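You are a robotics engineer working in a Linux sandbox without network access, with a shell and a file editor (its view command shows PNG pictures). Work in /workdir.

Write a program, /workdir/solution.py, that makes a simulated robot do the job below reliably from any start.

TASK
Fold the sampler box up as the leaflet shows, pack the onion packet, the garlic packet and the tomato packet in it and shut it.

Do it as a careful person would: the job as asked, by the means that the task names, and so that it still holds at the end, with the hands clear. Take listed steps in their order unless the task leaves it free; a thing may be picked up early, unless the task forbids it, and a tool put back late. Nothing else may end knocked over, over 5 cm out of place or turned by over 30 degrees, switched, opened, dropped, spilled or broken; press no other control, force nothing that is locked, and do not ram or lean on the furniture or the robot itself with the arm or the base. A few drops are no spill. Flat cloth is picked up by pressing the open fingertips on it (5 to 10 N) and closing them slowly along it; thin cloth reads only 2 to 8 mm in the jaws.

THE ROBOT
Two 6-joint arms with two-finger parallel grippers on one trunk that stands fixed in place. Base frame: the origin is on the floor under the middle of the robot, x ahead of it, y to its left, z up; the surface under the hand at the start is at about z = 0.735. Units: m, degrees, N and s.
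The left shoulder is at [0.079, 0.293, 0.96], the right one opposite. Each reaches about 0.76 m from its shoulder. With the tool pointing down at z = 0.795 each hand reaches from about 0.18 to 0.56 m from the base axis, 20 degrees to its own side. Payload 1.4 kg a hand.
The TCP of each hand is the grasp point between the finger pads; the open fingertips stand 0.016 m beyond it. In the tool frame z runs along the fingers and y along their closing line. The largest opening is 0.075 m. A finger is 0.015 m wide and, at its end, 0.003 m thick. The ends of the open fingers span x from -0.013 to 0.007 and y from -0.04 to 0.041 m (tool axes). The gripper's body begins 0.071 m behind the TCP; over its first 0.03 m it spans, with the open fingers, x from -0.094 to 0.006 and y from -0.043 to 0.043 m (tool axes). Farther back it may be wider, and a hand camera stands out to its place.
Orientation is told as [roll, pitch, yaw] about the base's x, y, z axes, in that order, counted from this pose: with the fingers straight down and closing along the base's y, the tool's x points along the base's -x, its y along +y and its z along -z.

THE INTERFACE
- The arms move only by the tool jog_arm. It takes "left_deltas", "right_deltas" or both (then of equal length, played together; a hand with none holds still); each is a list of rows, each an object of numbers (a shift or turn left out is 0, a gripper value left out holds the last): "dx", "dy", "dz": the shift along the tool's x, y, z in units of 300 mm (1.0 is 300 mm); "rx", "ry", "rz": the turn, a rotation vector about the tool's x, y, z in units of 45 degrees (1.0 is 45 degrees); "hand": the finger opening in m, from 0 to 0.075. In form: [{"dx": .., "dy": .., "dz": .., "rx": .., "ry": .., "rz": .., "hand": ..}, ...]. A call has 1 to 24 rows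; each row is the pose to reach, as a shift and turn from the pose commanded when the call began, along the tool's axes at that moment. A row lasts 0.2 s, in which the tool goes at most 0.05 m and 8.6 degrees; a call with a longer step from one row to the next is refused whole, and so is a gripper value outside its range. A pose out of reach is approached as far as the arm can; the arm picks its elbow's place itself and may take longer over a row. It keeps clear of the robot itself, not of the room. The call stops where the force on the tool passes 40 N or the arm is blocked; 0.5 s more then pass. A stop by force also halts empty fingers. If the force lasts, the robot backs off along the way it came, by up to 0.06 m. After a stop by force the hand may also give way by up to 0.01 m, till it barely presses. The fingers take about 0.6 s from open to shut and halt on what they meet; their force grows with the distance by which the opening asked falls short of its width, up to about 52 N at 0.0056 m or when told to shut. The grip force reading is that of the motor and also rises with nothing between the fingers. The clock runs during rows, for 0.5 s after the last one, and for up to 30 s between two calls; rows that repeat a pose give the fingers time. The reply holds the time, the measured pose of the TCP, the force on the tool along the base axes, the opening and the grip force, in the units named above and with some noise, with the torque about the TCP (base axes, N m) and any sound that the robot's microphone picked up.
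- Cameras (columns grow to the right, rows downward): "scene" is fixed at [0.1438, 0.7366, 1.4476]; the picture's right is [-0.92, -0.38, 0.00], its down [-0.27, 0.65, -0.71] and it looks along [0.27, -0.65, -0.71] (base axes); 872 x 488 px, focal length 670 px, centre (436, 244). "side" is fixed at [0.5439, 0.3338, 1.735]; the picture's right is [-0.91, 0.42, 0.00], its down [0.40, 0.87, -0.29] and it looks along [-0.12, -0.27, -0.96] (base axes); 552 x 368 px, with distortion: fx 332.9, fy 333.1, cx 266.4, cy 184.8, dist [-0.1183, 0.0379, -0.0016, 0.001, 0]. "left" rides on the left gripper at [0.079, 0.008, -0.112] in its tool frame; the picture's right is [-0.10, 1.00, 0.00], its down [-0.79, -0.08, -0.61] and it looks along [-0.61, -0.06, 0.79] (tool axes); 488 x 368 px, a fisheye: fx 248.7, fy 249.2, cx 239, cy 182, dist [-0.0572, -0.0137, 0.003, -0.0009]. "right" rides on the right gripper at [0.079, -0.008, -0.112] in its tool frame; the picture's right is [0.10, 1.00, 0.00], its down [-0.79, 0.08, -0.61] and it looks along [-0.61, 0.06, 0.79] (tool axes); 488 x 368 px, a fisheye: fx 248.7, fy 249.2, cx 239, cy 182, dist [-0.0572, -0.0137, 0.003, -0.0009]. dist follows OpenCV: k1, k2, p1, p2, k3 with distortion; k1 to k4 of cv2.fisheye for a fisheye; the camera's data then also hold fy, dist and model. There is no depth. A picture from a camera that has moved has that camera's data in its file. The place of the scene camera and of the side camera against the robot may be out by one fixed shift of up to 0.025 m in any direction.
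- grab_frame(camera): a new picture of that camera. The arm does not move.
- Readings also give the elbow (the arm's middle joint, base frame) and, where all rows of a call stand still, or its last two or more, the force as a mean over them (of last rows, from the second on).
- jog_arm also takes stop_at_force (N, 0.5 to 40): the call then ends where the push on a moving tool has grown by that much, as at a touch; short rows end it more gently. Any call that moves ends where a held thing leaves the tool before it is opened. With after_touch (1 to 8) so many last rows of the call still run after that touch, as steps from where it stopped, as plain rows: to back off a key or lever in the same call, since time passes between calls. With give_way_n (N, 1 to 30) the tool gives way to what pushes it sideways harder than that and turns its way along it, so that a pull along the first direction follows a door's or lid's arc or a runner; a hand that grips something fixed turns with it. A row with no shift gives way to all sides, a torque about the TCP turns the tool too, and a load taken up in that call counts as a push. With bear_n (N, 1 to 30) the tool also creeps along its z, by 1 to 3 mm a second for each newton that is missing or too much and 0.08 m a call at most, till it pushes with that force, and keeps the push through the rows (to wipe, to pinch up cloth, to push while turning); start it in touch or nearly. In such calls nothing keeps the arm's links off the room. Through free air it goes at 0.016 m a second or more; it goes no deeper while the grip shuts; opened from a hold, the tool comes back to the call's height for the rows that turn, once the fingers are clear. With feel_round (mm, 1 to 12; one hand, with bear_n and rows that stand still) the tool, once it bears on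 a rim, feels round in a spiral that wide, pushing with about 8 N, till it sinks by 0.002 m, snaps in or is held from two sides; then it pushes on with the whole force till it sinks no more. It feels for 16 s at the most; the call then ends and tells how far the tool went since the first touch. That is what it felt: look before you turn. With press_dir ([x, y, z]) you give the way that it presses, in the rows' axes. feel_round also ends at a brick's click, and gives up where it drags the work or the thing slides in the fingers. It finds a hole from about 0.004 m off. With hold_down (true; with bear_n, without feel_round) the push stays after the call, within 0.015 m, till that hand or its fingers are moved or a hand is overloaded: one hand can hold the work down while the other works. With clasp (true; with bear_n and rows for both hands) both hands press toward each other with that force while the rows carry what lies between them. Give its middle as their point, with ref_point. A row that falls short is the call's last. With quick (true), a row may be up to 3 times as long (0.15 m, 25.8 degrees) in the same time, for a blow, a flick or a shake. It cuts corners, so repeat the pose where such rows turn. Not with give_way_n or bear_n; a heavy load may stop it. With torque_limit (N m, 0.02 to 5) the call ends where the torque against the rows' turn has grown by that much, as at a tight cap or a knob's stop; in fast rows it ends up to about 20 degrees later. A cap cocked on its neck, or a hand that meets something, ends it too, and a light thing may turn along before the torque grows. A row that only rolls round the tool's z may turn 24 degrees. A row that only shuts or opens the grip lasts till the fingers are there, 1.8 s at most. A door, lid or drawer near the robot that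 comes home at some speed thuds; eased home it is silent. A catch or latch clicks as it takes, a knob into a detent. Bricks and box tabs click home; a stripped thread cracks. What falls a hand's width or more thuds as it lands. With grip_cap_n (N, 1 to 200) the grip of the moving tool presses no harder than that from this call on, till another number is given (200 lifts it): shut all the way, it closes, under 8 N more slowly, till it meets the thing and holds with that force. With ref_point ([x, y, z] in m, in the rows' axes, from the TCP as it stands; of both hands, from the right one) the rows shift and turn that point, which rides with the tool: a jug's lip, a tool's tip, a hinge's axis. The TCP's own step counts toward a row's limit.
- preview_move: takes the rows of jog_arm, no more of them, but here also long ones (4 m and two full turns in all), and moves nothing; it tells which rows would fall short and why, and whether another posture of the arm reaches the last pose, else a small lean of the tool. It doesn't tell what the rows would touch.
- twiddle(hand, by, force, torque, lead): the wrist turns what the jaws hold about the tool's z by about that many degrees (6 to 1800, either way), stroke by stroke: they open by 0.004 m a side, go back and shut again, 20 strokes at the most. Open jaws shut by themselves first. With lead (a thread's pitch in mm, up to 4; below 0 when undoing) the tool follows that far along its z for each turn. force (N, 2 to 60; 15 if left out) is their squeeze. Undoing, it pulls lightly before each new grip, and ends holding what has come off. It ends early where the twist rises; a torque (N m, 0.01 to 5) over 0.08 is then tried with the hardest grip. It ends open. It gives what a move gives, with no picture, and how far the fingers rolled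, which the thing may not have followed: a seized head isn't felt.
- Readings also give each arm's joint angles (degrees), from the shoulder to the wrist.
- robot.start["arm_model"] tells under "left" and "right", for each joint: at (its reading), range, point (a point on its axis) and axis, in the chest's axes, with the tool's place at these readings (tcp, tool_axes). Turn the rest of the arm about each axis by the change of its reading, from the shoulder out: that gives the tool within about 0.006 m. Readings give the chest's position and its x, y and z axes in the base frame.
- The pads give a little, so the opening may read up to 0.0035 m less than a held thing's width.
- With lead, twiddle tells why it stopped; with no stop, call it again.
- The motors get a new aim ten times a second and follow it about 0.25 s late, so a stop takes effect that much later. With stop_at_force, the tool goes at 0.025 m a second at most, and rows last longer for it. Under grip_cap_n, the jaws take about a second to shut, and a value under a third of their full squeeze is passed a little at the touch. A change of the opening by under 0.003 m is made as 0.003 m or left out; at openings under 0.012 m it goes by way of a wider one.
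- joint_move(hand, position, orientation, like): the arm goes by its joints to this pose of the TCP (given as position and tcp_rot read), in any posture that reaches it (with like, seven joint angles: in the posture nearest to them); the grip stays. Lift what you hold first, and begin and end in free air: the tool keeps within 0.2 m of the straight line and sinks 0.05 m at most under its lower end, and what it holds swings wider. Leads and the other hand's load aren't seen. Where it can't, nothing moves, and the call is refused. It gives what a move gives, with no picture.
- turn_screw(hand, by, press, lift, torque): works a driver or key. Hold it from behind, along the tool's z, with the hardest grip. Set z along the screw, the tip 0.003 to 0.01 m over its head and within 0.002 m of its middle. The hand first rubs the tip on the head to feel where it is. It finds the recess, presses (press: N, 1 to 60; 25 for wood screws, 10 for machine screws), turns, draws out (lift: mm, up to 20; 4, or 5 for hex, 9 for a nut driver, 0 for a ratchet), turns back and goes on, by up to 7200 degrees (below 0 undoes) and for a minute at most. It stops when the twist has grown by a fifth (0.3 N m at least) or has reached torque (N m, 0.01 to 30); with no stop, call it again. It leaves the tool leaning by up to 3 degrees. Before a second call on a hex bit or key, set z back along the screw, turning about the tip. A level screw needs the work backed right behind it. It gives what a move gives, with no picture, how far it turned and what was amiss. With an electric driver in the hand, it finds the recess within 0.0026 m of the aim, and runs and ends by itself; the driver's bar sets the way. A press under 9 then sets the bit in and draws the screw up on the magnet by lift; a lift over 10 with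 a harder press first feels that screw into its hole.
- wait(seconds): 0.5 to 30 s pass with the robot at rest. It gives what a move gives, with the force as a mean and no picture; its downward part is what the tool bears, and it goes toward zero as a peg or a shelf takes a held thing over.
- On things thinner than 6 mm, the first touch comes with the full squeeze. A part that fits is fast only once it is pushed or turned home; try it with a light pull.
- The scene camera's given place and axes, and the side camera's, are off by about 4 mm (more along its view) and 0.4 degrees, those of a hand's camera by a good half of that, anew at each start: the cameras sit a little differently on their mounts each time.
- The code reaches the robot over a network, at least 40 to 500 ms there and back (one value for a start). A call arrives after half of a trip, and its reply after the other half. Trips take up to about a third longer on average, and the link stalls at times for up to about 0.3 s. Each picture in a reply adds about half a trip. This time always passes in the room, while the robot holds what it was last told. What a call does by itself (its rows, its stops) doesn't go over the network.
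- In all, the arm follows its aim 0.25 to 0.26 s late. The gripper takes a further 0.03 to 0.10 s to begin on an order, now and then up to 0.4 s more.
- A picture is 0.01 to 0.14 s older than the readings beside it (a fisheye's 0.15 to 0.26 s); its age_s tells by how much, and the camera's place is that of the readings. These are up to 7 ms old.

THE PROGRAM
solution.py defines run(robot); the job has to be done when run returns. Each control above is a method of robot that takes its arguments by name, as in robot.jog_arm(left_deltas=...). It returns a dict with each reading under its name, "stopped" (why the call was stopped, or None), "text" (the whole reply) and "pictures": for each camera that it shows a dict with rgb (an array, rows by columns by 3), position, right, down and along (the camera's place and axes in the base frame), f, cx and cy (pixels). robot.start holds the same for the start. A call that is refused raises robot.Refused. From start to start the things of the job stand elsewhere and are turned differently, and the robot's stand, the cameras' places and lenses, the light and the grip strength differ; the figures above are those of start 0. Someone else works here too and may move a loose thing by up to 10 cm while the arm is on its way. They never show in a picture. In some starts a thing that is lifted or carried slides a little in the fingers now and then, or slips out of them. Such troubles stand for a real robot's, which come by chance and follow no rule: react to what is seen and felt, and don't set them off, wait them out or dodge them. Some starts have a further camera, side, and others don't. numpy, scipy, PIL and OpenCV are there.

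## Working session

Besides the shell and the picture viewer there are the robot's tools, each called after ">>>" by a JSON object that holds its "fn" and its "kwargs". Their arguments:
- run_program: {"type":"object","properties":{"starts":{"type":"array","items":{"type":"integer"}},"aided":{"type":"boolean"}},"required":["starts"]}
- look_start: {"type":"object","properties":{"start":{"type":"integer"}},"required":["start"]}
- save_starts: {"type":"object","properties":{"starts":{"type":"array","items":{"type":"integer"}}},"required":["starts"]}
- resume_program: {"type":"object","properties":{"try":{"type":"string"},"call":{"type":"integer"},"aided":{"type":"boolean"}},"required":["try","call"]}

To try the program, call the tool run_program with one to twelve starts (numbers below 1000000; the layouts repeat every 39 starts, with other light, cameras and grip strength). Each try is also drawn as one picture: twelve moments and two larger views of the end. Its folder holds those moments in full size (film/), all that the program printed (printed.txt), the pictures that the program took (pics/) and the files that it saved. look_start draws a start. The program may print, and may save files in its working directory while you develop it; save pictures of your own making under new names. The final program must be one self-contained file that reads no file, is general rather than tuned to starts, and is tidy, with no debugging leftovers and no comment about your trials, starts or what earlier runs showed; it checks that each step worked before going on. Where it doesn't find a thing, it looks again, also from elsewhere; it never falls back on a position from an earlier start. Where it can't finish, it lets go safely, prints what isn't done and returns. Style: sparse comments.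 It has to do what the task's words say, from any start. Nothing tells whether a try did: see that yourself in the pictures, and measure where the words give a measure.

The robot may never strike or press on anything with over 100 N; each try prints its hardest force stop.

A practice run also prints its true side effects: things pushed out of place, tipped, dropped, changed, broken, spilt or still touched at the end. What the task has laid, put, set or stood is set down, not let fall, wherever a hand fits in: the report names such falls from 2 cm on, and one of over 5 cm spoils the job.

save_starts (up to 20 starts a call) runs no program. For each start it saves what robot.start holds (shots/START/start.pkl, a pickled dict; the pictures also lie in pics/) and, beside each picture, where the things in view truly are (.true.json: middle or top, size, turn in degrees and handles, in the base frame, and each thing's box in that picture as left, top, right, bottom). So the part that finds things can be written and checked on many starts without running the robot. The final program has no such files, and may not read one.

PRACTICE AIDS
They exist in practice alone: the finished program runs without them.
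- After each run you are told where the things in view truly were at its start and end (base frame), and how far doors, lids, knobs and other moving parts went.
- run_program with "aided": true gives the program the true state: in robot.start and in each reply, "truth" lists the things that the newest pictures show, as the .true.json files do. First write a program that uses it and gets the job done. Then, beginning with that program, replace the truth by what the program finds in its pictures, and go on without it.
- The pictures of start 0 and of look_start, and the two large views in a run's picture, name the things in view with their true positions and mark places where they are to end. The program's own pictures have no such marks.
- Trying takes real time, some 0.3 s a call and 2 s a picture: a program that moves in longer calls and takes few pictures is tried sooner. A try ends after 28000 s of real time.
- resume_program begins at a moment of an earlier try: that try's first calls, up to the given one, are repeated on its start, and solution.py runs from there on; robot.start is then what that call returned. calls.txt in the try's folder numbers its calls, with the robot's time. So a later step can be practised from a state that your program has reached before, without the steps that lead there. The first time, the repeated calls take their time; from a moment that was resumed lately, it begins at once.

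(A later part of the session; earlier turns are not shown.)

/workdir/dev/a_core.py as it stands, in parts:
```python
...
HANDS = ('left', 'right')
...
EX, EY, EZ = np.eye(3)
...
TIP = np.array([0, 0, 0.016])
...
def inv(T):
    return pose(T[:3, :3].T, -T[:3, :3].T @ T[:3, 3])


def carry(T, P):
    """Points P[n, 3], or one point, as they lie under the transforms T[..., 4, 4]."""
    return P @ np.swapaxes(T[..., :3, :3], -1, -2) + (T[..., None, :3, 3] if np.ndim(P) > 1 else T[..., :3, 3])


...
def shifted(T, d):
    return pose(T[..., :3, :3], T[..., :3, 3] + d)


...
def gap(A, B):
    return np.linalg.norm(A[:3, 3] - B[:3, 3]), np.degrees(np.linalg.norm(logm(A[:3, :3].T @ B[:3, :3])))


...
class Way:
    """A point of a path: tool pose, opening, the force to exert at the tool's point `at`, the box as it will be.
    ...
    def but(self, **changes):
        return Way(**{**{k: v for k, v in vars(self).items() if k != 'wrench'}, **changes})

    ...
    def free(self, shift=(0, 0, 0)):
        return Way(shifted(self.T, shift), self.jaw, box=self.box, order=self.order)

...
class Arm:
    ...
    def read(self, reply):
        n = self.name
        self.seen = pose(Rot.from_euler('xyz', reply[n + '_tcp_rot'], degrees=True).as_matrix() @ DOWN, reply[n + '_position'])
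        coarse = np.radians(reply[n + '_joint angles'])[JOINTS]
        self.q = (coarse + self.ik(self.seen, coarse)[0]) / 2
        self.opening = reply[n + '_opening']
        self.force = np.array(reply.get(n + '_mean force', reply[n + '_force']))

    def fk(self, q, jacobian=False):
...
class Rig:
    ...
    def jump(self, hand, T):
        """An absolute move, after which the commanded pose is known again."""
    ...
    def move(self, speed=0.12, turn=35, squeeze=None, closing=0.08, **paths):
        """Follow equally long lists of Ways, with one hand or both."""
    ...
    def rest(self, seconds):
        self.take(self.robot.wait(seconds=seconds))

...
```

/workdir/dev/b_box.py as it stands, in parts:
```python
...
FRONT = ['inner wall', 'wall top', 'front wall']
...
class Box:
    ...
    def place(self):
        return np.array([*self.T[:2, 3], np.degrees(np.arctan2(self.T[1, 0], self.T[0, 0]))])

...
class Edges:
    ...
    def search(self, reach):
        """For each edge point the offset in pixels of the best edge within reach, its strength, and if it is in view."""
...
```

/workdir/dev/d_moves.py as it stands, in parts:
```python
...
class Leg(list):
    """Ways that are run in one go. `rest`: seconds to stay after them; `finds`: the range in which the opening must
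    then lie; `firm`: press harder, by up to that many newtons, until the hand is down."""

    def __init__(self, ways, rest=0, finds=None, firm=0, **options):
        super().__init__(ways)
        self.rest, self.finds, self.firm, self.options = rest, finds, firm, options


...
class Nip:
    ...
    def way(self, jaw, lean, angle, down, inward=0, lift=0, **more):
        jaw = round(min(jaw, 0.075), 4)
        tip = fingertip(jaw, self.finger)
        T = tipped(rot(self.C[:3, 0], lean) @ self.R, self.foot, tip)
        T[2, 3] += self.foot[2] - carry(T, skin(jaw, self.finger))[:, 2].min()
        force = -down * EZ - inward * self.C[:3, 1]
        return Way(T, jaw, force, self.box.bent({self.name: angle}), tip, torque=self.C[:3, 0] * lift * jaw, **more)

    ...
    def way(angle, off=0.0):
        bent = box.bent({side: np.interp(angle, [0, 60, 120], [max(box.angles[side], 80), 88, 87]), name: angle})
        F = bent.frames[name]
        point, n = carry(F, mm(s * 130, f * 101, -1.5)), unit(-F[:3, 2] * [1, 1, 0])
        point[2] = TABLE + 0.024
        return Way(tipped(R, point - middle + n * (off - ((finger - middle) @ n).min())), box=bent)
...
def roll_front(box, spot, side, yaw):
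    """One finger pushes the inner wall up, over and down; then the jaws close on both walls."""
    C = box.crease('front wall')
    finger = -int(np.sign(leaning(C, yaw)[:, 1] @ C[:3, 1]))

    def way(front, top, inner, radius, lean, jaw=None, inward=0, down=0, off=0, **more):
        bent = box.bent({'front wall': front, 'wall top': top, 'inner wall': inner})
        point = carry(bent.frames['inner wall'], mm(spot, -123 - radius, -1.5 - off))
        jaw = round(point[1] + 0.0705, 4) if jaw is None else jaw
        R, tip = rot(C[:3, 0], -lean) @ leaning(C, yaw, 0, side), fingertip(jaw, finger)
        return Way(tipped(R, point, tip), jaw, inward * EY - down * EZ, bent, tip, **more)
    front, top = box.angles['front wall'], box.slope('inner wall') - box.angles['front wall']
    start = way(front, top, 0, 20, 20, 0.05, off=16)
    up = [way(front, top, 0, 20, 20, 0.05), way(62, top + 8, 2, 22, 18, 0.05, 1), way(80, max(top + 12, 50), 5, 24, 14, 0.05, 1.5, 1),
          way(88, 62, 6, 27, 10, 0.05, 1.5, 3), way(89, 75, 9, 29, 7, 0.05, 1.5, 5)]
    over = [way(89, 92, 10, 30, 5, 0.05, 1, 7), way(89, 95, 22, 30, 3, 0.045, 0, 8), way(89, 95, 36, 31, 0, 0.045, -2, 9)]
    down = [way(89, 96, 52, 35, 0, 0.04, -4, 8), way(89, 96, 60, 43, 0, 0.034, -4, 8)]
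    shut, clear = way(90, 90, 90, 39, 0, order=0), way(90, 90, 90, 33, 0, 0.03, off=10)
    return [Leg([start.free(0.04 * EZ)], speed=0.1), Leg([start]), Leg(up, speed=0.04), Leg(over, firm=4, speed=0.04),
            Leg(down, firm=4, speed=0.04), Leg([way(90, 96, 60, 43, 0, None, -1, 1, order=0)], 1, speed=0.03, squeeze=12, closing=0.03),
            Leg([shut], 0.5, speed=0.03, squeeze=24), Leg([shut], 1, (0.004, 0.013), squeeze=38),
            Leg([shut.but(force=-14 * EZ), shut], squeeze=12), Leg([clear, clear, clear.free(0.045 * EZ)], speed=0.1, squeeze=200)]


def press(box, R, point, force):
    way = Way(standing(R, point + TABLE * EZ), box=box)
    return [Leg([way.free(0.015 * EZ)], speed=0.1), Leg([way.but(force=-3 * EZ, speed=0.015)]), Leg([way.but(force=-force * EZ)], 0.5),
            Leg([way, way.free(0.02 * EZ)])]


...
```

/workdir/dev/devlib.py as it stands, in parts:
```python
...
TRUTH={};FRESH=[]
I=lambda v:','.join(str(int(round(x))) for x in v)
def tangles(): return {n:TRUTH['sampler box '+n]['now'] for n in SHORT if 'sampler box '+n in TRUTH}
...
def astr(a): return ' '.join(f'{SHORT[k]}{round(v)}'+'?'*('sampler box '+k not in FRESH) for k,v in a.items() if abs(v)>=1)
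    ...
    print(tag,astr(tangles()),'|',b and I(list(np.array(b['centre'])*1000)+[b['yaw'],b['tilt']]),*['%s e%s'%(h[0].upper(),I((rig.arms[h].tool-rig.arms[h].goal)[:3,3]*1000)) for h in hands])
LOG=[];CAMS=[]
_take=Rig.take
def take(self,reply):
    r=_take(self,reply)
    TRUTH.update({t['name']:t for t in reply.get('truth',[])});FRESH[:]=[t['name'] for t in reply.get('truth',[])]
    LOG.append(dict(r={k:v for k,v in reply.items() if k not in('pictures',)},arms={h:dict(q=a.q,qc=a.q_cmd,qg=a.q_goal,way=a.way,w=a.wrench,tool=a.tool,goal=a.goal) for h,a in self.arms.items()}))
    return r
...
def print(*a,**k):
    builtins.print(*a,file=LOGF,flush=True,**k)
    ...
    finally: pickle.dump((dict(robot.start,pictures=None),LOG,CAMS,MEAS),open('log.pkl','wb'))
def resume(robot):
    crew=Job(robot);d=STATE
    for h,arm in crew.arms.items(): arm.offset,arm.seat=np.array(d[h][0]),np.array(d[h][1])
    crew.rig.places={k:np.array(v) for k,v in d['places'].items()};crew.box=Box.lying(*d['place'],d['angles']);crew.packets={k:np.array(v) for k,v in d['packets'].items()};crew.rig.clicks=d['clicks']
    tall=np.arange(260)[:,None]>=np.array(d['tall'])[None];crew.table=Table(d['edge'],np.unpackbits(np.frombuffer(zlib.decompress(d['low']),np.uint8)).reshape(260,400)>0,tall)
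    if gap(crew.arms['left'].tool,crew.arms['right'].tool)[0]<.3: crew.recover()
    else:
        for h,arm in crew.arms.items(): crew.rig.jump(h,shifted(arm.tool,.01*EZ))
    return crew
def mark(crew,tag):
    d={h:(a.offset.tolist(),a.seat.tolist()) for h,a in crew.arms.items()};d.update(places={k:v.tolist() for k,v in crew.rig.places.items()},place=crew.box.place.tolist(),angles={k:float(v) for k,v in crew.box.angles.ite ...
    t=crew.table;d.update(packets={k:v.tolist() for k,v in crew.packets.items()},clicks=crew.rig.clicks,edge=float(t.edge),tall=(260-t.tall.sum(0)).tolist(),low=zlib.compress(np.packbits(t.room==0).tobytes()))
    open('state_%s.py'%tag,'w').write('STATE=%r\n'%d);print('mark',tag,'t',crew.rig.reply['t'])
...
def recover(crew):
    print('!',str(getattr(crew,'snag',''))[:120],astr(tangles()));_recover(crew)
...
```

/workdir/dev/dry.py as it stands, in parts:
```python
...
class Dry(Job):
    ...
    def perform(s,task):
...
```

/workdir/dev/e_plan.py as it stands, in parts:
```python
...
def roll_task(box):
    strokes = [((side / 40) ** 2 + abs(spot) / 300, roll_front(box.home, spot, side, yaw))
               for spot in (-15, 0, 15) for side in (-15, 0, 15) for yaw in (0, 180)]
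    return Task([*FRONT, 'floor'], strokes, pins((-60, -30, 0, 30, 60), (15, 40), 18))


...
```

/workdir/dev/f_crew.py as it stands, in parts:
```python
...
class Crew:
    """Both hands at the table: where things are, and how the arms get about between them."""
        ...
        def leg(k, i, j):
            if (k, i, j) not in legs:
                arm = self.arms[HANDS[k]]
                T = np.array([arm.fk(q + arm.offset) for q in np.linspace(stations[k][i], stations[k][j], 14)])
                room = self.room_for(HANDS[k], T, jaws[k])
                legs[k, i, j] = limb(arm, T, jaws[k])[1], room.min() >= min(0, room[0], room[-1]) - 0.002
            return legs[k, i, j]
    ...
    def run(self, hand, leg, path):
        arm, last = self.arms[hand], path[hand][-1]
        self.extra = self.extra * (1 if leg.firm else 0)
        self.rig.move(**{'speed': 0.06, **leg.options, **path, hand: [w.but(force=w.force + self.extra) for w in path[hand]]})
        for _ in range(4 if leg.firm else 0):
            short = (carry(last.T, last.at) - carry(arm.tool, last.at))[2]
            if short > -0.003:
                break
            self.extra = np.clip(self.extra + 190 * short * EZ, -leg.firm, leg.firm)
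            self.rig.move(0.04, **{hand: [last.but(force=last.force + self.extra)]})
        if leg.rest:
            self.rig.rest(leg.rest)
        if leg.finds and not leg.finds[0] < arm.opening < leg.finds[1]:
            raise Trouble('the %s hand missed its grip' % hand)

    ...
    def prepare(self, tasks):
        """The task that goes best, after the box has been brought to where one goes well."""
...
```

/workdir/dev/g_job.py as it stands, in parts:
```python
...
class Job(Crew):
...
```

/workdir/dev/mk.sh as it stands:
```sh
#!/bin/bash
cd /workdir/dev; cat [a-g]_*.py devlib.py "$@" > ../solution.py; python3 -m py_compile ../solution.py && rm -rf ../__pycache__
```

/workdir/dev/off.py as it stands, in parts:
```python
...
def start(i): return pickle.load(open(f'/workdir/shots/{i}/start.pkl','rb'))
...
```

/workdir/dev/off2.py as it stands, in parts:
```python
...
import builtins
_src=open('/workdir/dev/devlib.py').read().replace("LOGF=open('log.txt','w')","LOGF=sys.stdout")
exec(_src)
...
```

View /workdir/start0/pics/000_scene.png

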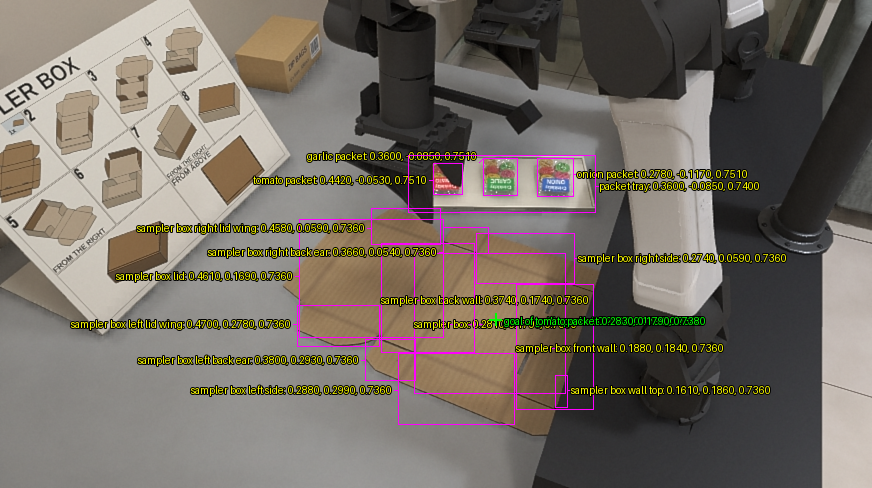

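```bash
cd /workdir/dev; cat > thaw.py <<'E'
# thaw.py RUN T [RUN T ...] -> st.py with STATES keyed by time; prints the call numbers
import sys,pickle,glob,re,numpy as np
out={}
for run,t in zip(sys.argv[1::2],sys.argv[2::2]):
    d='/workdir/runs/'+run;t=float(t)
    st,LOG,C,M=pickle.load(open(d+'/log.pkl','rb'))
    e=min(LOG,key=lambda e:abs(e['r']['t']-t));t=e['r']['t']
    marks=[(float(l.split()[3]),l.split()[1]) for l in open(d+'/log.txt') if l.startswith('mark')]
    tag=([m for m in marks if m[0]<=t+.01] or marks[:1])[-1][1]
    g={};exec(open(d+'/state_%s.py'%tag).read(),g);S=g['STATE']
    S['arms']={h:dict(qc=a['qc'].tolist(),qg=a['qg'].tolist(),way=np.array(a['way']).tolist(),w=a['w'].tolist(),jaw=a.get('jaw',0.)) for h,a in e['arms'].items()}
    TT={}
    for x in LOG:
        if x['r']['t']<=t: TT.update({k['name']:k for k in x['r'].get('truth',[])})
    S['truth']=TT
    if 'box' in e and e['box']: S['place'],S['angles']=e['box']
    else:
        errs=[[float(v) for v in re.search(r'err (\S+)',l).group(1).split(',')] for l in open(d+'/log.txt') if l.startswith('>') and float(re.search(r' t (\S+)',l).group(1))<=t]
        b=TT['sampler box'];S['place']=(np.array([*b['centre'][:2],b['yaw']])+np.array(errs[-1])/[1e3,1e3,1]).tolist()
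        S['angles']={k:float(TT.get('sampler box '+k,{}).get('now',0.)) for k in S['angles']}
    S['clicks']=sum(l.count('click') for x in LOG if x['r']['t']<=t for l in x['r']['text'].splitlines() if 'heard' in l) or S['clicks']
    call=[l.split()[0] for l in open(d+'/calls.txt') if l[0].isdigit() and abs(float(l.split()[1])-t)<.051 and 'grab' not in l and 'preview' not in l]
    print(run,'call',call,'t',t);out[t]=S
open('/workdir/dev/st.py','w').write('STATES=%r\n'%out)
E
python3 - <<'E'
import re
s=open('/workdir/dev/devlib.py').read()
s=s.replace("tool=a.tool,goal=a.goal) for h,a in self.arms.items()}))","tool=a.tool,goal=a.goal,jaw=a.jaw) for h,a in self.arms.items()},box=CREW and CREW[0].box and (CREW[0].box.place.tolist(),{k:float(v) for k,v in CREW[0].box.angles.items()})))")
s=s.replace("LOG=[];CAMS=[]","LOG=[];CAMS=[];CREW=[]\n_init=Crew.__init__\ndef init(self,robot):\n    _init(self,robot);CREW[:]=[self]\nCrew.__init__=init")
s=s.replace("def resume(robot):\n    crew=Job(robot);d=STATE","def resume(robot,live=False):\n    crew=Job(robot);d=STATES[min(STATES,key=lambda t:abs(t-robot.start['t']))]\n    if TRUTH: TRUTH.update({**d['truth'],**TRUTH})\n    crew.rig.reply=robot.start;crew.before=tangles()")
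s=s.replace("""    if gap(crew.arms['left'].tool,crew.arms['right'].tool)[0]<.3: crew.recover()
    else:
        for h,arm in crew.arms.items(): crew.rig.jump(h,shifted(arm.tool,.01*EZ))
    return crew""","""    for h,arm in crew.arms.items():
        a=d['arms'][h];arm.q_cmd,arm.q_goal,arm.way,arm.wrench=(np.array(a[k]) for k in ('qc','qg','way','w'));arm.cmd=arm.fk(arm.q_cmd);arm.synced=True;arm.jaw=a['jaw'] or (arm.opening>.02)*arm.opening
    mark(crew,'r')
    return crew""")
open('/workdir/dev/devlib.py','w').write(s)
E
python3 thaw.py 064_start26 845.7 064_start2 1006.2
cat > x1.py <<'E'
def rep(crew,tag,h):
    a=crew.arms[h];Rb=crew.box.T[:3,:3]
    builtins.print(tag,crew.rig.reply['t'],'j%.1f g%.0f'%(a.opening*1e3,crew.rig.reply[h+'_grip_force']),I(carry(inv(crew.box.T)@a.tool,TIP)*1e3),'F',I(a.force@Rb),astr({k:v for k,v in tangles().items() if k in FRONT+['lid','back wall','lid flap']}),*[l for l in crew.rig.reply['text'].splitlines() if 'heard' in l])
def main(robot):
    crew=resume(robot);rig=crew.rig
    h=min(HANDS,key=lambda h:abs(crew.arms[h].opening-.009));a=crew.arms[h];Rb=crew.box.T[:3,:3]
    w=Way(a.goal,0.009,order=0)
    for sq in (20,12,6,3):
        rig.move(squeeze=sq,**{h:[w]});rig.rest(1);rep(crew,'sq%d'%sq,h)
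    for j in (.012,.015,.018,.021,.024,.03):
        rig.move(squeeze=200,**{h:[Way(w.T,j)]});rig.rest(1);rep(crew,'jaw',h)
    for i in range(5): rig.rest(2);rep(crew,'wait',h)
    rig.move(**{h:[Way(w.T,.03).free(.06*EZ)]});rep(crew,'up',h)
    for i in range(3): rig.rest(2);rep(crew,'wait',h)
E
./mk.sh x1.py st.py
```

```text
064_start26 call ['460'] t 845.7
064_start2 call ['495'] t 1006.2
```

>>> {"fn": "resume_program", "kwargs": {"try": "064_start26", "call": 460, "aided": true}}

```text
start 26: the program ran to its end; ended at 901 s after 29 calls; force stops 0; side effects: sampler is still touched; picture: runs/065_start26/film.png
truly, at the start (base frame, m): sampler box middle [0.332, 0.078, 0.736], turned -137.0 degrees; onion packet middle [0.453, -0.453, 0.751], turned 104.0 degrees; sampler box inside top [0.333, 0.077, 0.738], turned -137.0 degrees; garlic packet middle [0.428, -0.368, 0.751], turned 107.0 degrees; tomato packet middle [0.403, -0.284, 0.751], turned 110.0 degrees; sampler box right side middle [0.244, -0.004, 0.736], turned to 0.0 degrees (shut 90.0, open 0.0); sampler box right back ear middle [0.306, -0.071, 0.736], turned to 0.0 degrees (shut 90.0, open 0.0); sampler box right front ear middle [0.18, 0.066, 0.736], turned to -0.0 degrees (shut 90.0, open 0.0); sampler box back wall middle [0.395, 0.01, 0.736], turned to -0.0 degrees (shut 90.0, open 0.0); packet tray middle [0.428, -0.368, 0.74], turned 17.0 degrees; sampler box right lid wing middle [0.376, -0.131, 0.736], turned to 0.0 degrees (shut 90.0, open 0.0); sampler box front wall middle [0.269, 0.146, 0.736], turned to -0.0 degrees (shut 90.0, open 0.0); sampler box lid middle [0.454, -0.055, 0.736], turned to -0.0 degrees (shut 90.0, open 0.0); sampler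 box wall top middle [0.251, 0.166, 0.736], turned to -0.0 degrees (shut 90.0, open 0.0); sampler box inner wall middle [0.233, 0.185, 0.736], turned to 0.0 degrees (shut 90.0, open 0.0); sampler box left side middle [0.421, 0.159, 0.736], turned to 0.0 degrees (shut 90.0, open 0.0)
truly, at the end (base frame, m): sampler box middle [0.306, 0.078, 0.736], turned -179.0 degrees; onion packet middle [0.453, -0.453, 0.751], turned 104.0 degrees; sampler box inside top [0.306, 0.076, 0.738], turned -179.0 degrees; garlic packet middle [0.428, -0.368, 0.751], turned 107.0 degrees; tomato packet middle [0.403, -0.284, 0.751], turned 110.0 degrees; sampler box inner wall middle [0.305, 0.153, 0.787], turned to 63.7 degrees (shut 90.0, open 0.0); sampler box right back ear middle [0.233, 0.001, 0.762], turned to 67.8 degrees (shut 90.0, open 0.0); sampler box wall top middle [0.305, 0.176, 0.777], turned to 47.2 degrees (shut 90.0, open 0.0); sampler box back wall middle [0.307, -0.015, 0.737], turned to 0.4 degrees (shut 90.0, open 0.0); sampler box front wall middle [0.305, 0.162, 0.755], turned to 51.1 degrees (shut 90.0, open 0.0); sampler box right side middle [0.207, 0.076, 0.76], turned to 85.6 degrees (shut 90.0, open 0.0); sampler box right front ear middle [0.236, 0.146, 0.762], turned to 83.7 degrees (shut 90.0, open 0.0); sampler box left front ear middle [0.376, 0.148, 0.764], turned to 81.4 degrees (shut 90.0, open 0.0); sampler box left back ear middle [0.382, 0.003, 0.763], turned to 69.3 degrees (shut 90.0, open 0.0); sampler box lid middle [0.308, -0.103, 0.737], turned to -0.4 degrees (shut 90.0, open 0.0); sampler box left side middle [0.405, 0.079, 0.76], turned to 82.6 degrees (shut 90.0, open 0.0)
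truly, parts that move: sampler box right side turns from 90 (shut) to 0 (open) degrees: 0 at the start, 0 to 147.8 on the way, 85.6 at the end; sampler box right back ear turns from 90 (shut) to 0 (open) degrees: 0 at the start, -26.8 to 122.6 on the way, 67.8 at the end; sampler box right front ear turns from 90 (shut) to 0 (open) degrees: -0 at the start, -26.4 to 124.1 on the way, 83.7 at the end; sampler box back wall turns from 90 (shut) to 0 (open) degrees: -0 at the start, -2.1 to 0.7 on the way, 0.4 at the end; sampler box right lid wing turns from 90 (shut) to 0 (open) degrees: 0 at the start, 0 to 0.4 on the way, 0.3 at the end; sampler box front wall turns from 90 (shut) to 0 (open) degrees: -0 at the start, -2.5 to 89.9 on the way, 51.1 at the end; sampler box lid turns from 90 (shut) to 0 (open) degrees: -0 at the start, -0.4 to 1.6 on the way, -0.4 at the end; sampler box wall top turns from 90 (shut) to 0 (open) degrees: -0 at the start, -0.6 to 109.5 on the way, 47.2 at the end
sq20 848.7 j8.6 g23 11,-65,3 F -3,3,-5 F90 T71 I109
sq12 851.9 j9.0 g13 11,-65,3 F -2,2,-6 F90 T71 I109
sq6 855.0 j9.4 g6 11,-65,4 F -2,2,-5 F90 T71 I109
sq3 858.0 j9.4 g6 11,-65,4 F -2,2,-6 F90 T71 I109
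jaw 861.1 j12.2 g0 12,-65,6 F -2,2,-3 F90 T70 I109
jaw 864.2 j15.5 g1 12,-63,6 F -3,3,-3 F89 T70 I103
jaw 867.2 j18.7 g1 12,-63,6 F -2,2,-3 F89 T70 I101
jaw 870.3 j21.6 g0 12,-63,6 F -1,2,-3 F89 T70 I98
jaw 873.4 j24.8 g1 12,-63,6 F -1,2,-2 F89 T70 I96
jaw 876.6 j29.9 g1 12,-63,6 F -1,2,-2 F88 T69 I93
wait 879.5 j29.9 g1 12,-63,6 F -1,3,-3 F88 T69 I93
wait 882.4 j29.9 g1 12,-63,6 F -1,2,-3 F88 T69 I93
wait 885.1 j29.9 g1 11,-63,7 F -1,2,-3 F88 T69 I92
wait 888.0 j29.9 g1 11,-63,7 F -1,2,-3 F88 T69 I92
wait 890.8 j29.9 g1 11,-63,7 F -1,3,-2 F88 T69 I92
up 892.4 j29.9 g0 9,-65,70 F 0,1,-2 F51 T47 I64
wait 895.2 j29.9 g0 10,-66,71 F 0,0,-3 F51 T47 I64
wait 898.1 j29.9 g0 10,-66,71 F 0,0,-3 F51 T47 I64
wait 900.9 j29.9 g0 9,-65,71 F 0,0,-2 F51 T47 I64
```

```bash
cd /workdir/dev; python3 - <<'E'
s=open('d_moves.py').read()
a=s.index("    start = way(front, top, 0, 20, 20, 0.05, off=16)");b=s.index("def press(")
s=s[:a]+'''    start = way(front, top, 0, 32, 20, 0.05, off=24)
    up = [way(front, top, 0, 32, 20, 0.05), way(62, top + 8, 2, 32, 18, 0.05, 1), way(80, max(top + 12, 50), 5, 32, 14, 0.05, 1.5, 1),
          way(88, 62, 6, 32, 10, 0.05, 1.5, 3), way(89, 75, 9, 32, 7, 0.05, 1.5, 4)]
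    over = [way(89, 92, 10, 32, 5, 0.05, 1, 6), way(89, 95, 22, 32, 3, 0.045, 0, 6), way(89, 95, 36, 32, 0, 0.045, -2, 6)]
    down = [way(89, 96, 52, 32, 0, 0.04, -4, 5), way(89, 96, 60, 33, 0, 0.034, -4, 5)]
    shut, seat, clear = way(90, 90, 90, 31, 0, order=0), way(90, 90, 90, 40, 0, order=0), way(90, 90, 90, 33, 0, 0.03, off=10)
    return [Leg([start.free(0.04 * EZ)], speed=0.1), Leg([start]), Leg(up, speed=0.04), Leg(over, firm=4, speed=0.04),
            Leg(down, firm=4, speed=0.04), Leg([way(90, 96, 60, 33, 0, None, -1, 1, order=0)], 1, speed=0.03, squeeze=14, closing=0.03),
            Leg([shut], 0.5, speed=0.03, squeeze=28), Leg([shut], 1, (0.004, 0.013), squeeze=42),
            Leg([seat.but(force=-26 * EZ)], 1, squeeze=11), Leg([seat]), Leg([clear, clear, clear.free(0.045 * EZ)], speed=0.1, squeeze=200)]


'''+s[b:]
open('d_moves.py','w').write(s)
E
python3 thaw.py 064_start26 751.0 064_start2 870.9 064_start14 619.4 064_start0 843.9 064_start4 681.6 064_start28 787.2
cat > x1.py <<'E'
def main(robot):
    crew=resume(robot);VERBOSE[0]=1
    try: crew.perform(crew.prepare([roll_task(crew.box)]))
    except Trouble as e: crew.snag=e;crew.recover()
    crew.rig.rest(2);print(astr(tangles()))
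E
./mk.sh x1.py st.py
```

```text
064_start26 call ['406'] t 751.0
064_start2 call ['423'] t 870.9
064_start14 call ['404'] t 619.4
064_start0 call ['551'] t 843.9
064_start4 call ['410'] t 681.6
064_start28 call ['459'] t 787.2
```

>>> {"fn": "resume_program", "kwargs": {"try": "064_start26", "call": 406, "aided": true}}

```text
start 26: the program ran to its end; ended at 801 s after 26 calls; force stops 0; side effects: none; picture: runs/066_start26/film.png
truly, at the start (base frame, m): sampler box middle [0.332, 0.078, 0.736], turned -137.0 degrees; onion packet middle [0.453, -0.453, 0.751], turned 104.0 degrees; sampler box inside top [0.333, 0.077, 0.738], turned -137.0 degrees; garlic packet middle [0.428, -0.368, 0.751], turned 107.0 degrees; tomato packet middle [0.403, -0.284, 0.751], turned 110.0 degrees; sampler box right side middle [0.244, -0.004, 0.736], turned to 0.0 degrees (shut 90.0, open 0.0); sampler box right back ear middle [0.306, -0.071, 0.736], turned to 0.0 degrees (shut 90.0, open 0.0); sampler box right front ear middle [0.18, 0.066, 0.736], turned to -0.0 degrees (shut 90.0, open 0.0); sampler box back wall middle [0.395, 0.01, 0.736], turned to -0.0 degrees (shut 90.0, open 0.0); packet tray middle [0.428, -0.368, 0.74], turned 17.0 degrees; sampler box right lid wing middle [0.376, -0.131, 0.736], turned to 0.0 degrees (shut 90.0, open 0.0); sampler box front wall middle [0.269, 0.146, 0.736], turned to -0.0 degrees (shut 90.0, open 0.0); sampler box lid middle [0.454, -0.055, 0.736], turned to -0.0 degrees (shut 90.0, open 0.0); sampler box wall top middle [0.251, 0.166, 0.736], turned to -0.0 degrees (shut 90.0, open 0.0); sampler box inner wall middle [0.233, 0.185, 0.736], turned to 0.0 degrees (shut 90.0, open 0.0); sampler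 box left side middle [0.421, 0.159, 0.736], turned to 0.0 degrees (shut 90.0, open 0.0)
truly, at the end (base frame, m): sampler box middle [0.304, 0.074, 0.736], turned -180.0 degrees; onion packet middle [0.453, -0.453, 0.751], turned 104.0 degrees; sampler box inside top [0.304, 0.073, 0.738], turned -180.0 degrees; garlic packet middle [0.428, -0.368, 0.751], turned 107.0 degrees; tomato packet middle [0.403, -0.284, 0.751], turned 110.0 degrees; sampler box inner wall middle [0.303, 0.154, 0.793], turned to 41.8 degrees (shut 90.0, open 0.0); sampler box wall top middle [0.303, 0.173, 0.776], turned to 51.6 degrees (shut 90.0, open 0.0); sampler box front wall middle [0.303, 0.159, 0.755], turned to 49.7 degrees (shut 90.0, open 0.0); sampler box lid flap middle [0.306, -0.189, 0.737], turned to 0.0 degrees (shut 90.0, open 0.0); packet tray middle [0.428, -0.368, 0.74], turned 17.0 degrees; sampler box left front ear middle [0.376, 0.147, 0.765], turned to 78.2 degrees (shut 90.0, open 0.0); sampler box right front ear middle [0.233, 0.143, 0.763], turned to 82.6 degrees (shut 90.0, open 0.0); sampler box lid middle [0.305, -0.106, 0.736], turned to -0.0 degrees (shut 90.0, open 0.0); sampler box right lid wing middle [0.195, -0.11, 0.737], turned to 0.3 degrees (shut 90.0, open 0.0); sampler box right side middle [0.205, 0.074, 0.76], turned to 84.6 degrees (shut 90.0, open 0.0); sampler box left side middle [0.405, 0.075, 0.76], turned to 79.2 degrees (shut 90.0, open 0.0)
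truly, parts that move: sampler box right side turns from 90 (shut) to 0 (open) degrees: 0 at the start, 0 to 147.8 on the way, 84.6 at the end; sampler box right back ear turns from 90 (shut) to 0 (open) degrees: 0 at the start, -26.8 to 122.6 on the way, 67.9 at the end; sampler box right front ear turns from 90 (shut) to 0 (open) degrees: -0 at the start, -26.4 to 124.1 on the way, 82.6 at the end; sampler box back wall turns from 90 (shut) to 0 (open) degrees: -0 at the start, -2.1 to 0.7 on the way, 0 at the end; sampler box right lid wing turns from 90 (shut) to 0 (open) degrees: 0 at the start, 0 to 0.4 on the way, 0.3 at the end; sampler box front wall turns from 90 (shut) to 0 (open) degrees: -0 at the start, -2.5 to 91.7 on the way, 49.7 at the end; sampler box lid turns from 90 (shut) to 0 (open) degrees: -0 at the start, -0.3 to 1.6 on the way, -0 at the end; sampler box wall top turns from 90 (shut) to 0 (open) degrees: -0 at the start, -0.6 to 109.5 on the way, 51.6 at the end
```

>>> {"fn": "resume_program", "kwargs": {"try": "064_start2", "call": 423, "aided": true}}

```text
start 2: the program ran to its end; ended at 918 s after 22 calls; force stops 0; side effects: none; picture: runs/067_start2/film.png
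truly, at the start (base frame, m): sampler box middle [0.478, 0.22, 0.736], turned -34.0 degrees; onion packet middle [0.33, -0.139, 0.751], turned -74.0 degrees; sampler box inside top [0.479, 0.222, 0.738], turned -34.0 degrees; garlic packet middle [0.359, -0.222, 0.751], turned -71.0 degrees; tomato packet middle [0.388, -0.305, 0.751], turned -68.0 degrees; packet tray middle [0.359, -0.222, 0.74], turned -161.0 degrees; sampler box inner wall middle [0.397, 0.099, 0.736], turned to 0.0 degrees (shut 90.0, open 0.0); sampler box left front ear middle [0.325, 0.208, 0.736], turned to -0.0 degrees (shut 90.0, open 0.0); sampler box wall top middle [0.411, 0.121, 0.736], turned to -0.0 degrees (shut 90.0, open 0.0); sampler box front wall middle [0.426, 0.143, 0.736], turned to -0.0 degrees (shut 90.0, open 0.0); sampler box left side middle [0.378, 0.287, 0.736], turned to 0.0 degrees (shut 90.0, open 0.0); sampler box right front ear middle [0.525, 0.075, 0.736], turned to -0.0 degrees (shut 90.0, open 0.0); sampler box right side middle [0.578, 0.153, 0.736], turned to 0.0 degrees (shut 90.0, open 0.0); sampler box left back ear middle [0.429, 0.363, 0.736], turned to 0.0 degrees (shut 90.0, open 0.0); sampler box back wall middle [0.529, 0.297, 0.736], turned to -0.0 degrees (shut 90.0, open 0.0); sampler box right back ear middle [0.629, 0.23, 0.736], turned to 0.0 degrees (shut 90.0, open 0.0)
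truly, at the end (base frame, m): sampler box middle [0.348, 0.151, 0.736], turned 2.0 degrees; onion packet middle [0.33, -0.139, 0.751], turned -74.0 degrees; sampler box inside top [0.348, 0.153, 0.738], turned 2.0 degrees; garlic packet middle [0.359, -0.222, 0.751], turned -71.0 degrees; tomato packet middle [0.388, -0.305, 0.751], turned -68.0 degrees; sampler box wall top middle [0.35, 0.085, 0.784], turned to 82.7 degrees (shut 90.0, open 0.0); sampler box inner wall middle [0.35, 0.089, 0.761], turned to 96.3 degrees (shut 90.0, open 0.0); sampler box front wall middle [0.35, 0.082, 0.76], turned to 89.4 degrees (shut 90.0, open 0.0); sampler box left back ear middle [0.274, 0.224, 0.76], turned to 69.0 degrees (shut 90.0, open 0.0); sampler box left front ear middle [0.283, 0.084, 0.76], turned to 89.6 degrees (shut 90.0, open 0.0); sampler box back wall middle [0.345, 0.244, 0.737], turned to 0.1 degrees (shut 90.0, open 0.0); sampler box left side middle [0.252, 0.148, 0.76], turned to 90.5 degrees (shut 90.0, open 0.0); sampler box right front ear middle [0.418, 0.088, 0.761], turned to 89.6 degrees (shut 90.0, open 0.0); sampler box right back ear middle [0.418, 0.229, 0.76], turned to 69.4 degrees (shut 90.0, open 0.0); sampler box right side middle [0.445, 0.154, 0.76], turned to 88.9 degrees (shut 90.0, open 0.0); sampler box lid middle [0.343, 0.332, 0.737], turned to -0.1 degrees (shut 90.0, open 0.0)
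truly, parts that move: sampler box inner wall turns from 90 (shut) to 0 (open) degrees: 0 at the start, -7.1 to 110 on the way, 96.3 at the end; sampler box left front ear turns from 90 (shut) to 0 (open) degrees: -0 at the start, -24.5 to 123.6 on the way, 89.6 at the end; sampler box wall top turns from 90 (shut) to 0 (open) degrees: -0 at the start, -0.5 to 113.6 on the way, 82.7 at the end; sampler box front wall turns from 90 (shut) to 0 (open) degrees: -0 at the start, -5.3 to 92.8 on the way, 89.4 at the end; sampler box left side turns from 90 (shut) to 0 (open) degrees: 0 at the start, 0 to 147.1 on the way, 90.5 at the end; sampler box right front ear turns from 90 (shut) to 0 (open) degrees: -0 at the start, -6 to 125.5 on the way, 89.6 at the end; sampler box right side turns from 90 (shut) to 0 (open) degrees: 0 at the start, 0 to 138.8 on the way, 88.9 at the end; sampler box left back ear turns from 90 (shut) to 0 (open) degrees: 0 at the start, -24.8 to 123.9 on the way, 69 at the end
```

```bash
cd /workdir/runs; for d in $(ls -d * | tail -2); do echo $d; cut -c1-150 $d/log.txt; done
```

```text
066_start26
mark r t 751.0
> inner wall left z 0,34,-94 x 100,0,0 hold 30,40,3 err 6,2,0 t 752.8 cpu 0.2
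   jaw 49.7/50.0 e -1,-1,-1 F 0,-1,3 x 0,0,0 lag 6 
   jaw 49.7/50.0 e -3,3,1 F 5,-5,6 x 0,0,0 lag 10 LS84 RS84 LF106 RF106 F92 T68 I10
   jaw 46.8/45.0 e -2,2,1 F 4,-2,7 x 0,0,0 lag 21 LS90 RS90 LF91 RF90 F91 T98 I25
   jaw 34.6/34.0 e -1,-1,-1 F 1,4,6 x 0,0,0 lag 33 LS90 RS90 LF90 RF90 F90 T98 I55
   jaw 21.6/23.3 e -1,0,-1 F 3,-4,1 x 0,0,0 lag 5 LS90 RS90 LF90 RF90 F90 T97 I60
   jaw 20.2/10.0 e -3,4,0 F -4,2,-2 x 0,0,0 lag 5 LS90 RS90 LF90 RF90 F89 T94 I67
   jaw 18.4/10.0 e -3,5,0 F -3,1,-1 x 0,0,0 lag 5 LS89 RS90 LF90 RF90 F90 T85 I78
! the left hand missed its grip LS89 RS90 LB69 RB68 LF90 RF90 F90 T85 I78
LS79 RS85 LB69? RB68? LF78 RF83 F50 T52 I42
067_start2
mark r t 870.9
> inner wall right z 0,34,-94 x -100,0,0 hold -30,40,3 err 3,-5,-1 t 873.3 cpu 0.2
   jaw 50.2/50.0 e -1,2,0 F 0,0,2 x 0,0,0 lag 8 
   jaw 49.8/50.0 e 1,2,6 F -5,-11,6 x 0,0,0 lag 14 LS82 RS82 LF111 RF112 F93 T65 I8
   jaw 43.9/45.0 e 0,1,3 F -5,-6,7 x 0,0,0 lag 33 LS91 RS91 LF92 RF92 F91 T99 I28
   jaw 34.3/34.0 e 0,-1,-5 F 0,5,6 x 0,0,0 lag 49 LS91 RS91 LF90 RF90 F90 T98 I58
   jaw 23.8/23.3 e -2,0,-3 F -8,-11,-1 x 0,0,0 lag 7 LS91 RS91 LF90 RF90 F89 T97 I61
   jaw 15.5/10.0 e 2,3,-1 F 4,5,1 x 0,0,0 lag 12 LS91 RS88 LF90 RF90 F90 T74 I96
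   jaw 8.6/10.0 e 1,0,-1 F 2,3,0 x 0,0,0 lag 10 LS90 RS88 LF90 RF90 F90 T70 I110
   jaw 9.2/10.0 e -1,-3,-8 F 0,0,24 x 0,0,0 lag 90 LS90 RS89 LF90 RF90 F90 T83 I97 heard: click, click
   jaw 9.2/10.0 e 1,-1,-2 F 2,2,2 x 0,0,0 lag 8 LS90 RS89 LF90 RF90 F90 T83 I97
   jaw 30.0/30.0 e 3,-2,-11 F -1,-1,-3 x 0,0,0 lag 25 LS90 RS89 LF90 RF90 F89 T83 I96
LS90 RS89 LB69 RB69 LF90 RF90 F89 T83 I96
```

```bash
cd /workdir/dev; python3 - <<'E'
s=open('d_moves.py').read()
a=s.index("    shut, seat, clear = way(");b=s.index("def press(")
s=s[:a]+'''    shut = [way(90, 90, 90, radius, 0, order=0) for radius in (32, 37, 42)]
    closed, clear = (0.004, 0.012), way(90, 90, 90, 33, 0, 0.03, off=10)
    lower = [leg for w in shut[1:] for leg in (Leg([w.but(force=-13 * EZ), w], unless=closed, squeeze=7), Leg([w], 1, unless=closed, squeeze=200))]
    return [Leg([start.free(0.04 * EZ)], speed=0.1), Leg([start]), Leg(up, speed=0.04), Leg(over, firm=4, speed=0.04),
            Leg(down, firm=4, speed=0.04), Leg([way(90, 96, 60, 33, 0, None, -1, 1, order=0)], 1, speed=0.03, squeeze=14, closing=0.03),
            Leg(shut[:1], 0.5, speed=0.03, squeeze=28), Leg(shut[:1], 1, squeeze=200), *lower,
            Leg([shut[2].but(force=-26 * EZ)], 1, (0.004, 0.014), squeeze=11), Leg(shut[2:]),
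            Leg([clear, clear, clear.free(0.045 * EZ)], speed=0.1, squeeze=200)]


'''+s[b:]
s=s.replace('''    then lie; `firm`: press harder, by up to that many newtons, until the hand is down."""

    def __init__(self, ways, rest=0, finds=None, firm=0, **options):
        super().__init__(ways)
        self.rest, self.finds, self.firm, self.options = rest, finds, firm, options''','''    then lie; `unless`: the range of openings at which they are left out; `firm`: press harder, by up to that many
    newtons, until the hand is down."""

    def __init__(self, ways, rest=0, finds=None, unless=None, firm=0, **options):
        super().__init__(ways)
        self.rest, self.finds, self.unless, self.firm, self.options = rest, finds, unless, firm, options''')
open('d_moves.py','w').write(s)
s=open('f_crew.py').read()
s=s.replace('''        arm, last = self.arms[hand], path[hand][-1]
''','''        arm, last = self.arms[hand], path[hand][-1]
        if leg.unless and leg.unless[0] < arm.opening < leg.unless[1]:
            return
''')
open('f_crew.py','w').write(s)
E
./mk.sh x1.py st.py
```

```text
(no output)
```

>>> {"fn": "resume_program", "kwargs": {"try": "064_start26", "call": 406, "aided": true}}

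```text
start 26: the program ran to its end; ended at 794 s after 22 calls; force stops 0; side effects: none; picture: runs/068_start26/film.png
truly, at the start (base frame, m): sampler box middle [0.332, 0.078, 0.736], turned -137.0 degrees; onion packet middle [0.453, -0.453, 0.751], turned 104.0 degrees; sampler box inside top [0.333, 0.077, 0.738], turned -137.0 degrees; garlic packet middle [0.428, -0.368, 0.751], turned 107.0 degrees; tomato packet middle [0.403, -0.284, 0.751], turned 110.0 degrees; sampler box right side middle [0.244, -0.004, 0.736], turned to 0.0 degrees (shut 90.0, open 0.0); sampler box right back ear middle [0.306, -0.071, 0.736], turned to 0.0 degrees (shut 90.0, open 0.0); sampler box right front ear middle [0.18, 0.066, 0.736], turned to -0.0 degrees (shut 90.0, open 0.0); sampler box back wall middle [0.395, 0.01, 0.736], turned to -0.0 degrees (shut 90.0, open 0.0); packet tray middle [0.428, -0.368, 0.74], turned 17.0 degrees; sampler box right lid wing middle [0.376, -0.131, 0.736], turned to 0.0 degrees (shut 90.0, open 0.0); sampler box front wall middle [0.269, 0.146, 0.736], turned to -0.0 degrees (shut 90.0, open 0.0); sampler box lid middle [0.454, -0.055, 0.736], turned to -0.0 degrees (shut 90.0, open 0.0); sampler box wall top middle [0.251, 0.166, 0.736], turned to -0.0 degrees (shut 90.0, open 0.0); sampler box inner wall middle [0.233, 0.185, 0.736], turned to 0.0 degrees (shut 90.0, open 0.0); sampler box left side middle [0.421, 0.159, 0.736], turned to 0.0 degrees (shut 90.0, open 0.0)
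truly, at the end (base frame, m): sampler box middle [0.305, 0.082, 0.736], turned 180.0 degrees; onion packet middle [0.453, -0.453, 0.751], turned 104.0 degrees; sampler box inside top [0.305, 0.08, 0.738], turned 180.0 degrees; garlic packet middle [0.428, -0.368, 0.751], turned 107.0 degrees; tomato packet middle [0.403, -0.284, 0.751], turned 110.0 degrees; sampler box wall top middle [0.305, 0.148, 0.784], turned to 84.7 degrees (shut 90.0, open 0.0); sampler box right back ear middle [0.233, 0.006, 0.76], turned to 67.9 degrees (shut 90.0, open 0.0); sampler box inner wall middle [0.305, 0.144, 0.761], turned to 94.4 degrees (shut 90.0, open 0.0); sampler box front wall middle [0.305, 0.151, 0.76], turned to 89.4 degrees (shut 90.0, open 0.0); sampler box right side middle [0.209, 0.082, 0.76], turned to 89.8 degrees (shut 90.0, open 0.0); sampler box back wall middle [0.305, -0.011, 0.736], turned to 0.0 degrees (shut 90.0, open 0.0); sampler box right front ear middle [0.238, 0.148, 0.76], turned to 89.6 degrees (shut 90.0, open 0.0); sampler box left front ear middle [0.373, 0.148, 0.761], turned to 89.6 degrees (shut 90.0, open 0.0); sampler box left back ear middle [0.377, 0.007, 0.76], turned to 69.4 degrees (shut 90.0, open 0.0); sampler box left side middle [0.402, 0.082, 0.76], turned to 88.9 degrees (shut 90.0, open 0.0); sampler box lid middle [0.305, -0.098, 0.737], turned to 0.0 degrees (shut 90.0, open 0.0)
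truly, parts that move: sampler box right side turns from 90 (shut) to 0 (open) degrees: 0 at the start, 0 to 90 on the way, 89.8 at the end; sampler box right back ear turns from 90 (shut) to 0 (open) degrees: 0 at the start, 0 to 67.9 on the way, 67.9 at the end; sampler box right front ear turns from 90 (shut) to 0 (open) degrees: -0 at the start, -0 to 106.4 on the way, 89.6 at the end; sampler box back wall turns from 90 (shut) to 0 (open) degrees: -0 at the start, -0.1 to 0.3 on the way, 0 at the end; sampler box right lid wing turns from 90 (shut) to 0 (open) degrees: 0 at the start, 0 to 0.3 on the way, 0.3 at the end; sampler box front wall turns from 90 (shut) to 0 (open) degrees: -0 at the start, -0 to 91.8 on the way, 89.4 at the end; sampler box lid turns from 90 (shut) to 0 (open) degrees: -0 at the start, -0 to 0.2 on the way, 0 at the end; sampler box wall top turns from 90 (shut) to 0 (open) degrees: -0 at the start, -0 to 98.4 on the way, 84.7 at the end
```

```bash
cd /workdir/runs; for d in $(ls -d * | tail -1); do echo $d; cut -c1-150 $d/log.txt; done
```

```text
068_start26
mark r t 751.0
> inner wall left z 0,34,-94 x 100,0,0 hold 30,40,3 err 6,2,0 t 752.9 cpu 0.2
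   jaw 49.7/50.0 e -1,-1,-1 F -1,0,3 x 0,0,0 lag 5 
   jaw 49.7/50.0 e -4,2,1 F 4,-6,6 x 0,0,0 lag 11 LS84 RS84 LF106 RF106 F92 T67 I11
   jaw 46.8/45.0 e -2,0,0 F 2,-2,7 x 0,0,0 lag 20 LS90 RS90 LF90 RF90 F91 T98 I28
   jaw 34.2/34.0 e -1,-2,-2 F 1,4,7 x 0,0,0 lag 33 LS90 RS90 LF90 RF90 F90 T98 I57
   jaw 21.6/23.3 e -1,-1,-1 F 3,-4,1 x 0,0,0 lag 6 LS90 RS90 LF90 RF90 F90 T97 I61
   jaw 19.8/10.0 e -4,4,1 F -3,2,-1 x 0,0,0 lag 5 LS89 RS90 LF90 RF90 F89 T92 I69
   jaw 8.3/10.0 e -3,0,2 F -2,1,0 x 0,0,0 lag 2 LS88 RS90 LF90 RF90 F90 T70 I110
   jaw 8.3/10.0 e -3,0,7 F -2,1,0 x 0,0,0 lag 2 LS88 RS90 LF90 RF90 F90 T70 I110
   jaw 8.3/10.0 e -3,0,7 F -2,1,0 x 0,0,0 lag 2 LS88 RS90 LF90 RF90 F90 T70 I110
   jaw 8.3/10.0 e -3,0,12 F -2,1,0 x 0,0,0 lag 2 LS88 RS90 LF90 RF90 F90 T70 I110
   jaw 8.3/10.0 e -3,0,12 F -2,1,0 x 0,0,0 lag 2 LS88 RS90 LF90 RF90 F90 T70 I110
   jaw 9.4/10.0 e -3,-1,-5 F 1,-1,26 x 0,0,0 lag 39 LS89 RS90 LF90 RF90 F90 T86 I95 heard: click, click
   jaw 9.4/10.0 e -3,-1,-4 F 0,-1,3 x 0,0,0 lag 6 LS89 RS90 LF90 RF90 F90 T86 I95
   jaw 30.2/30.0 e -6,-3,1 F 0,0,-4 x 0,0,0 lag 9 LS89 RS90 LF90 RF90 F89 T85 I94
LS89 RS90 LB69 RB68 LF90 RF90 F89 T85 I94
```

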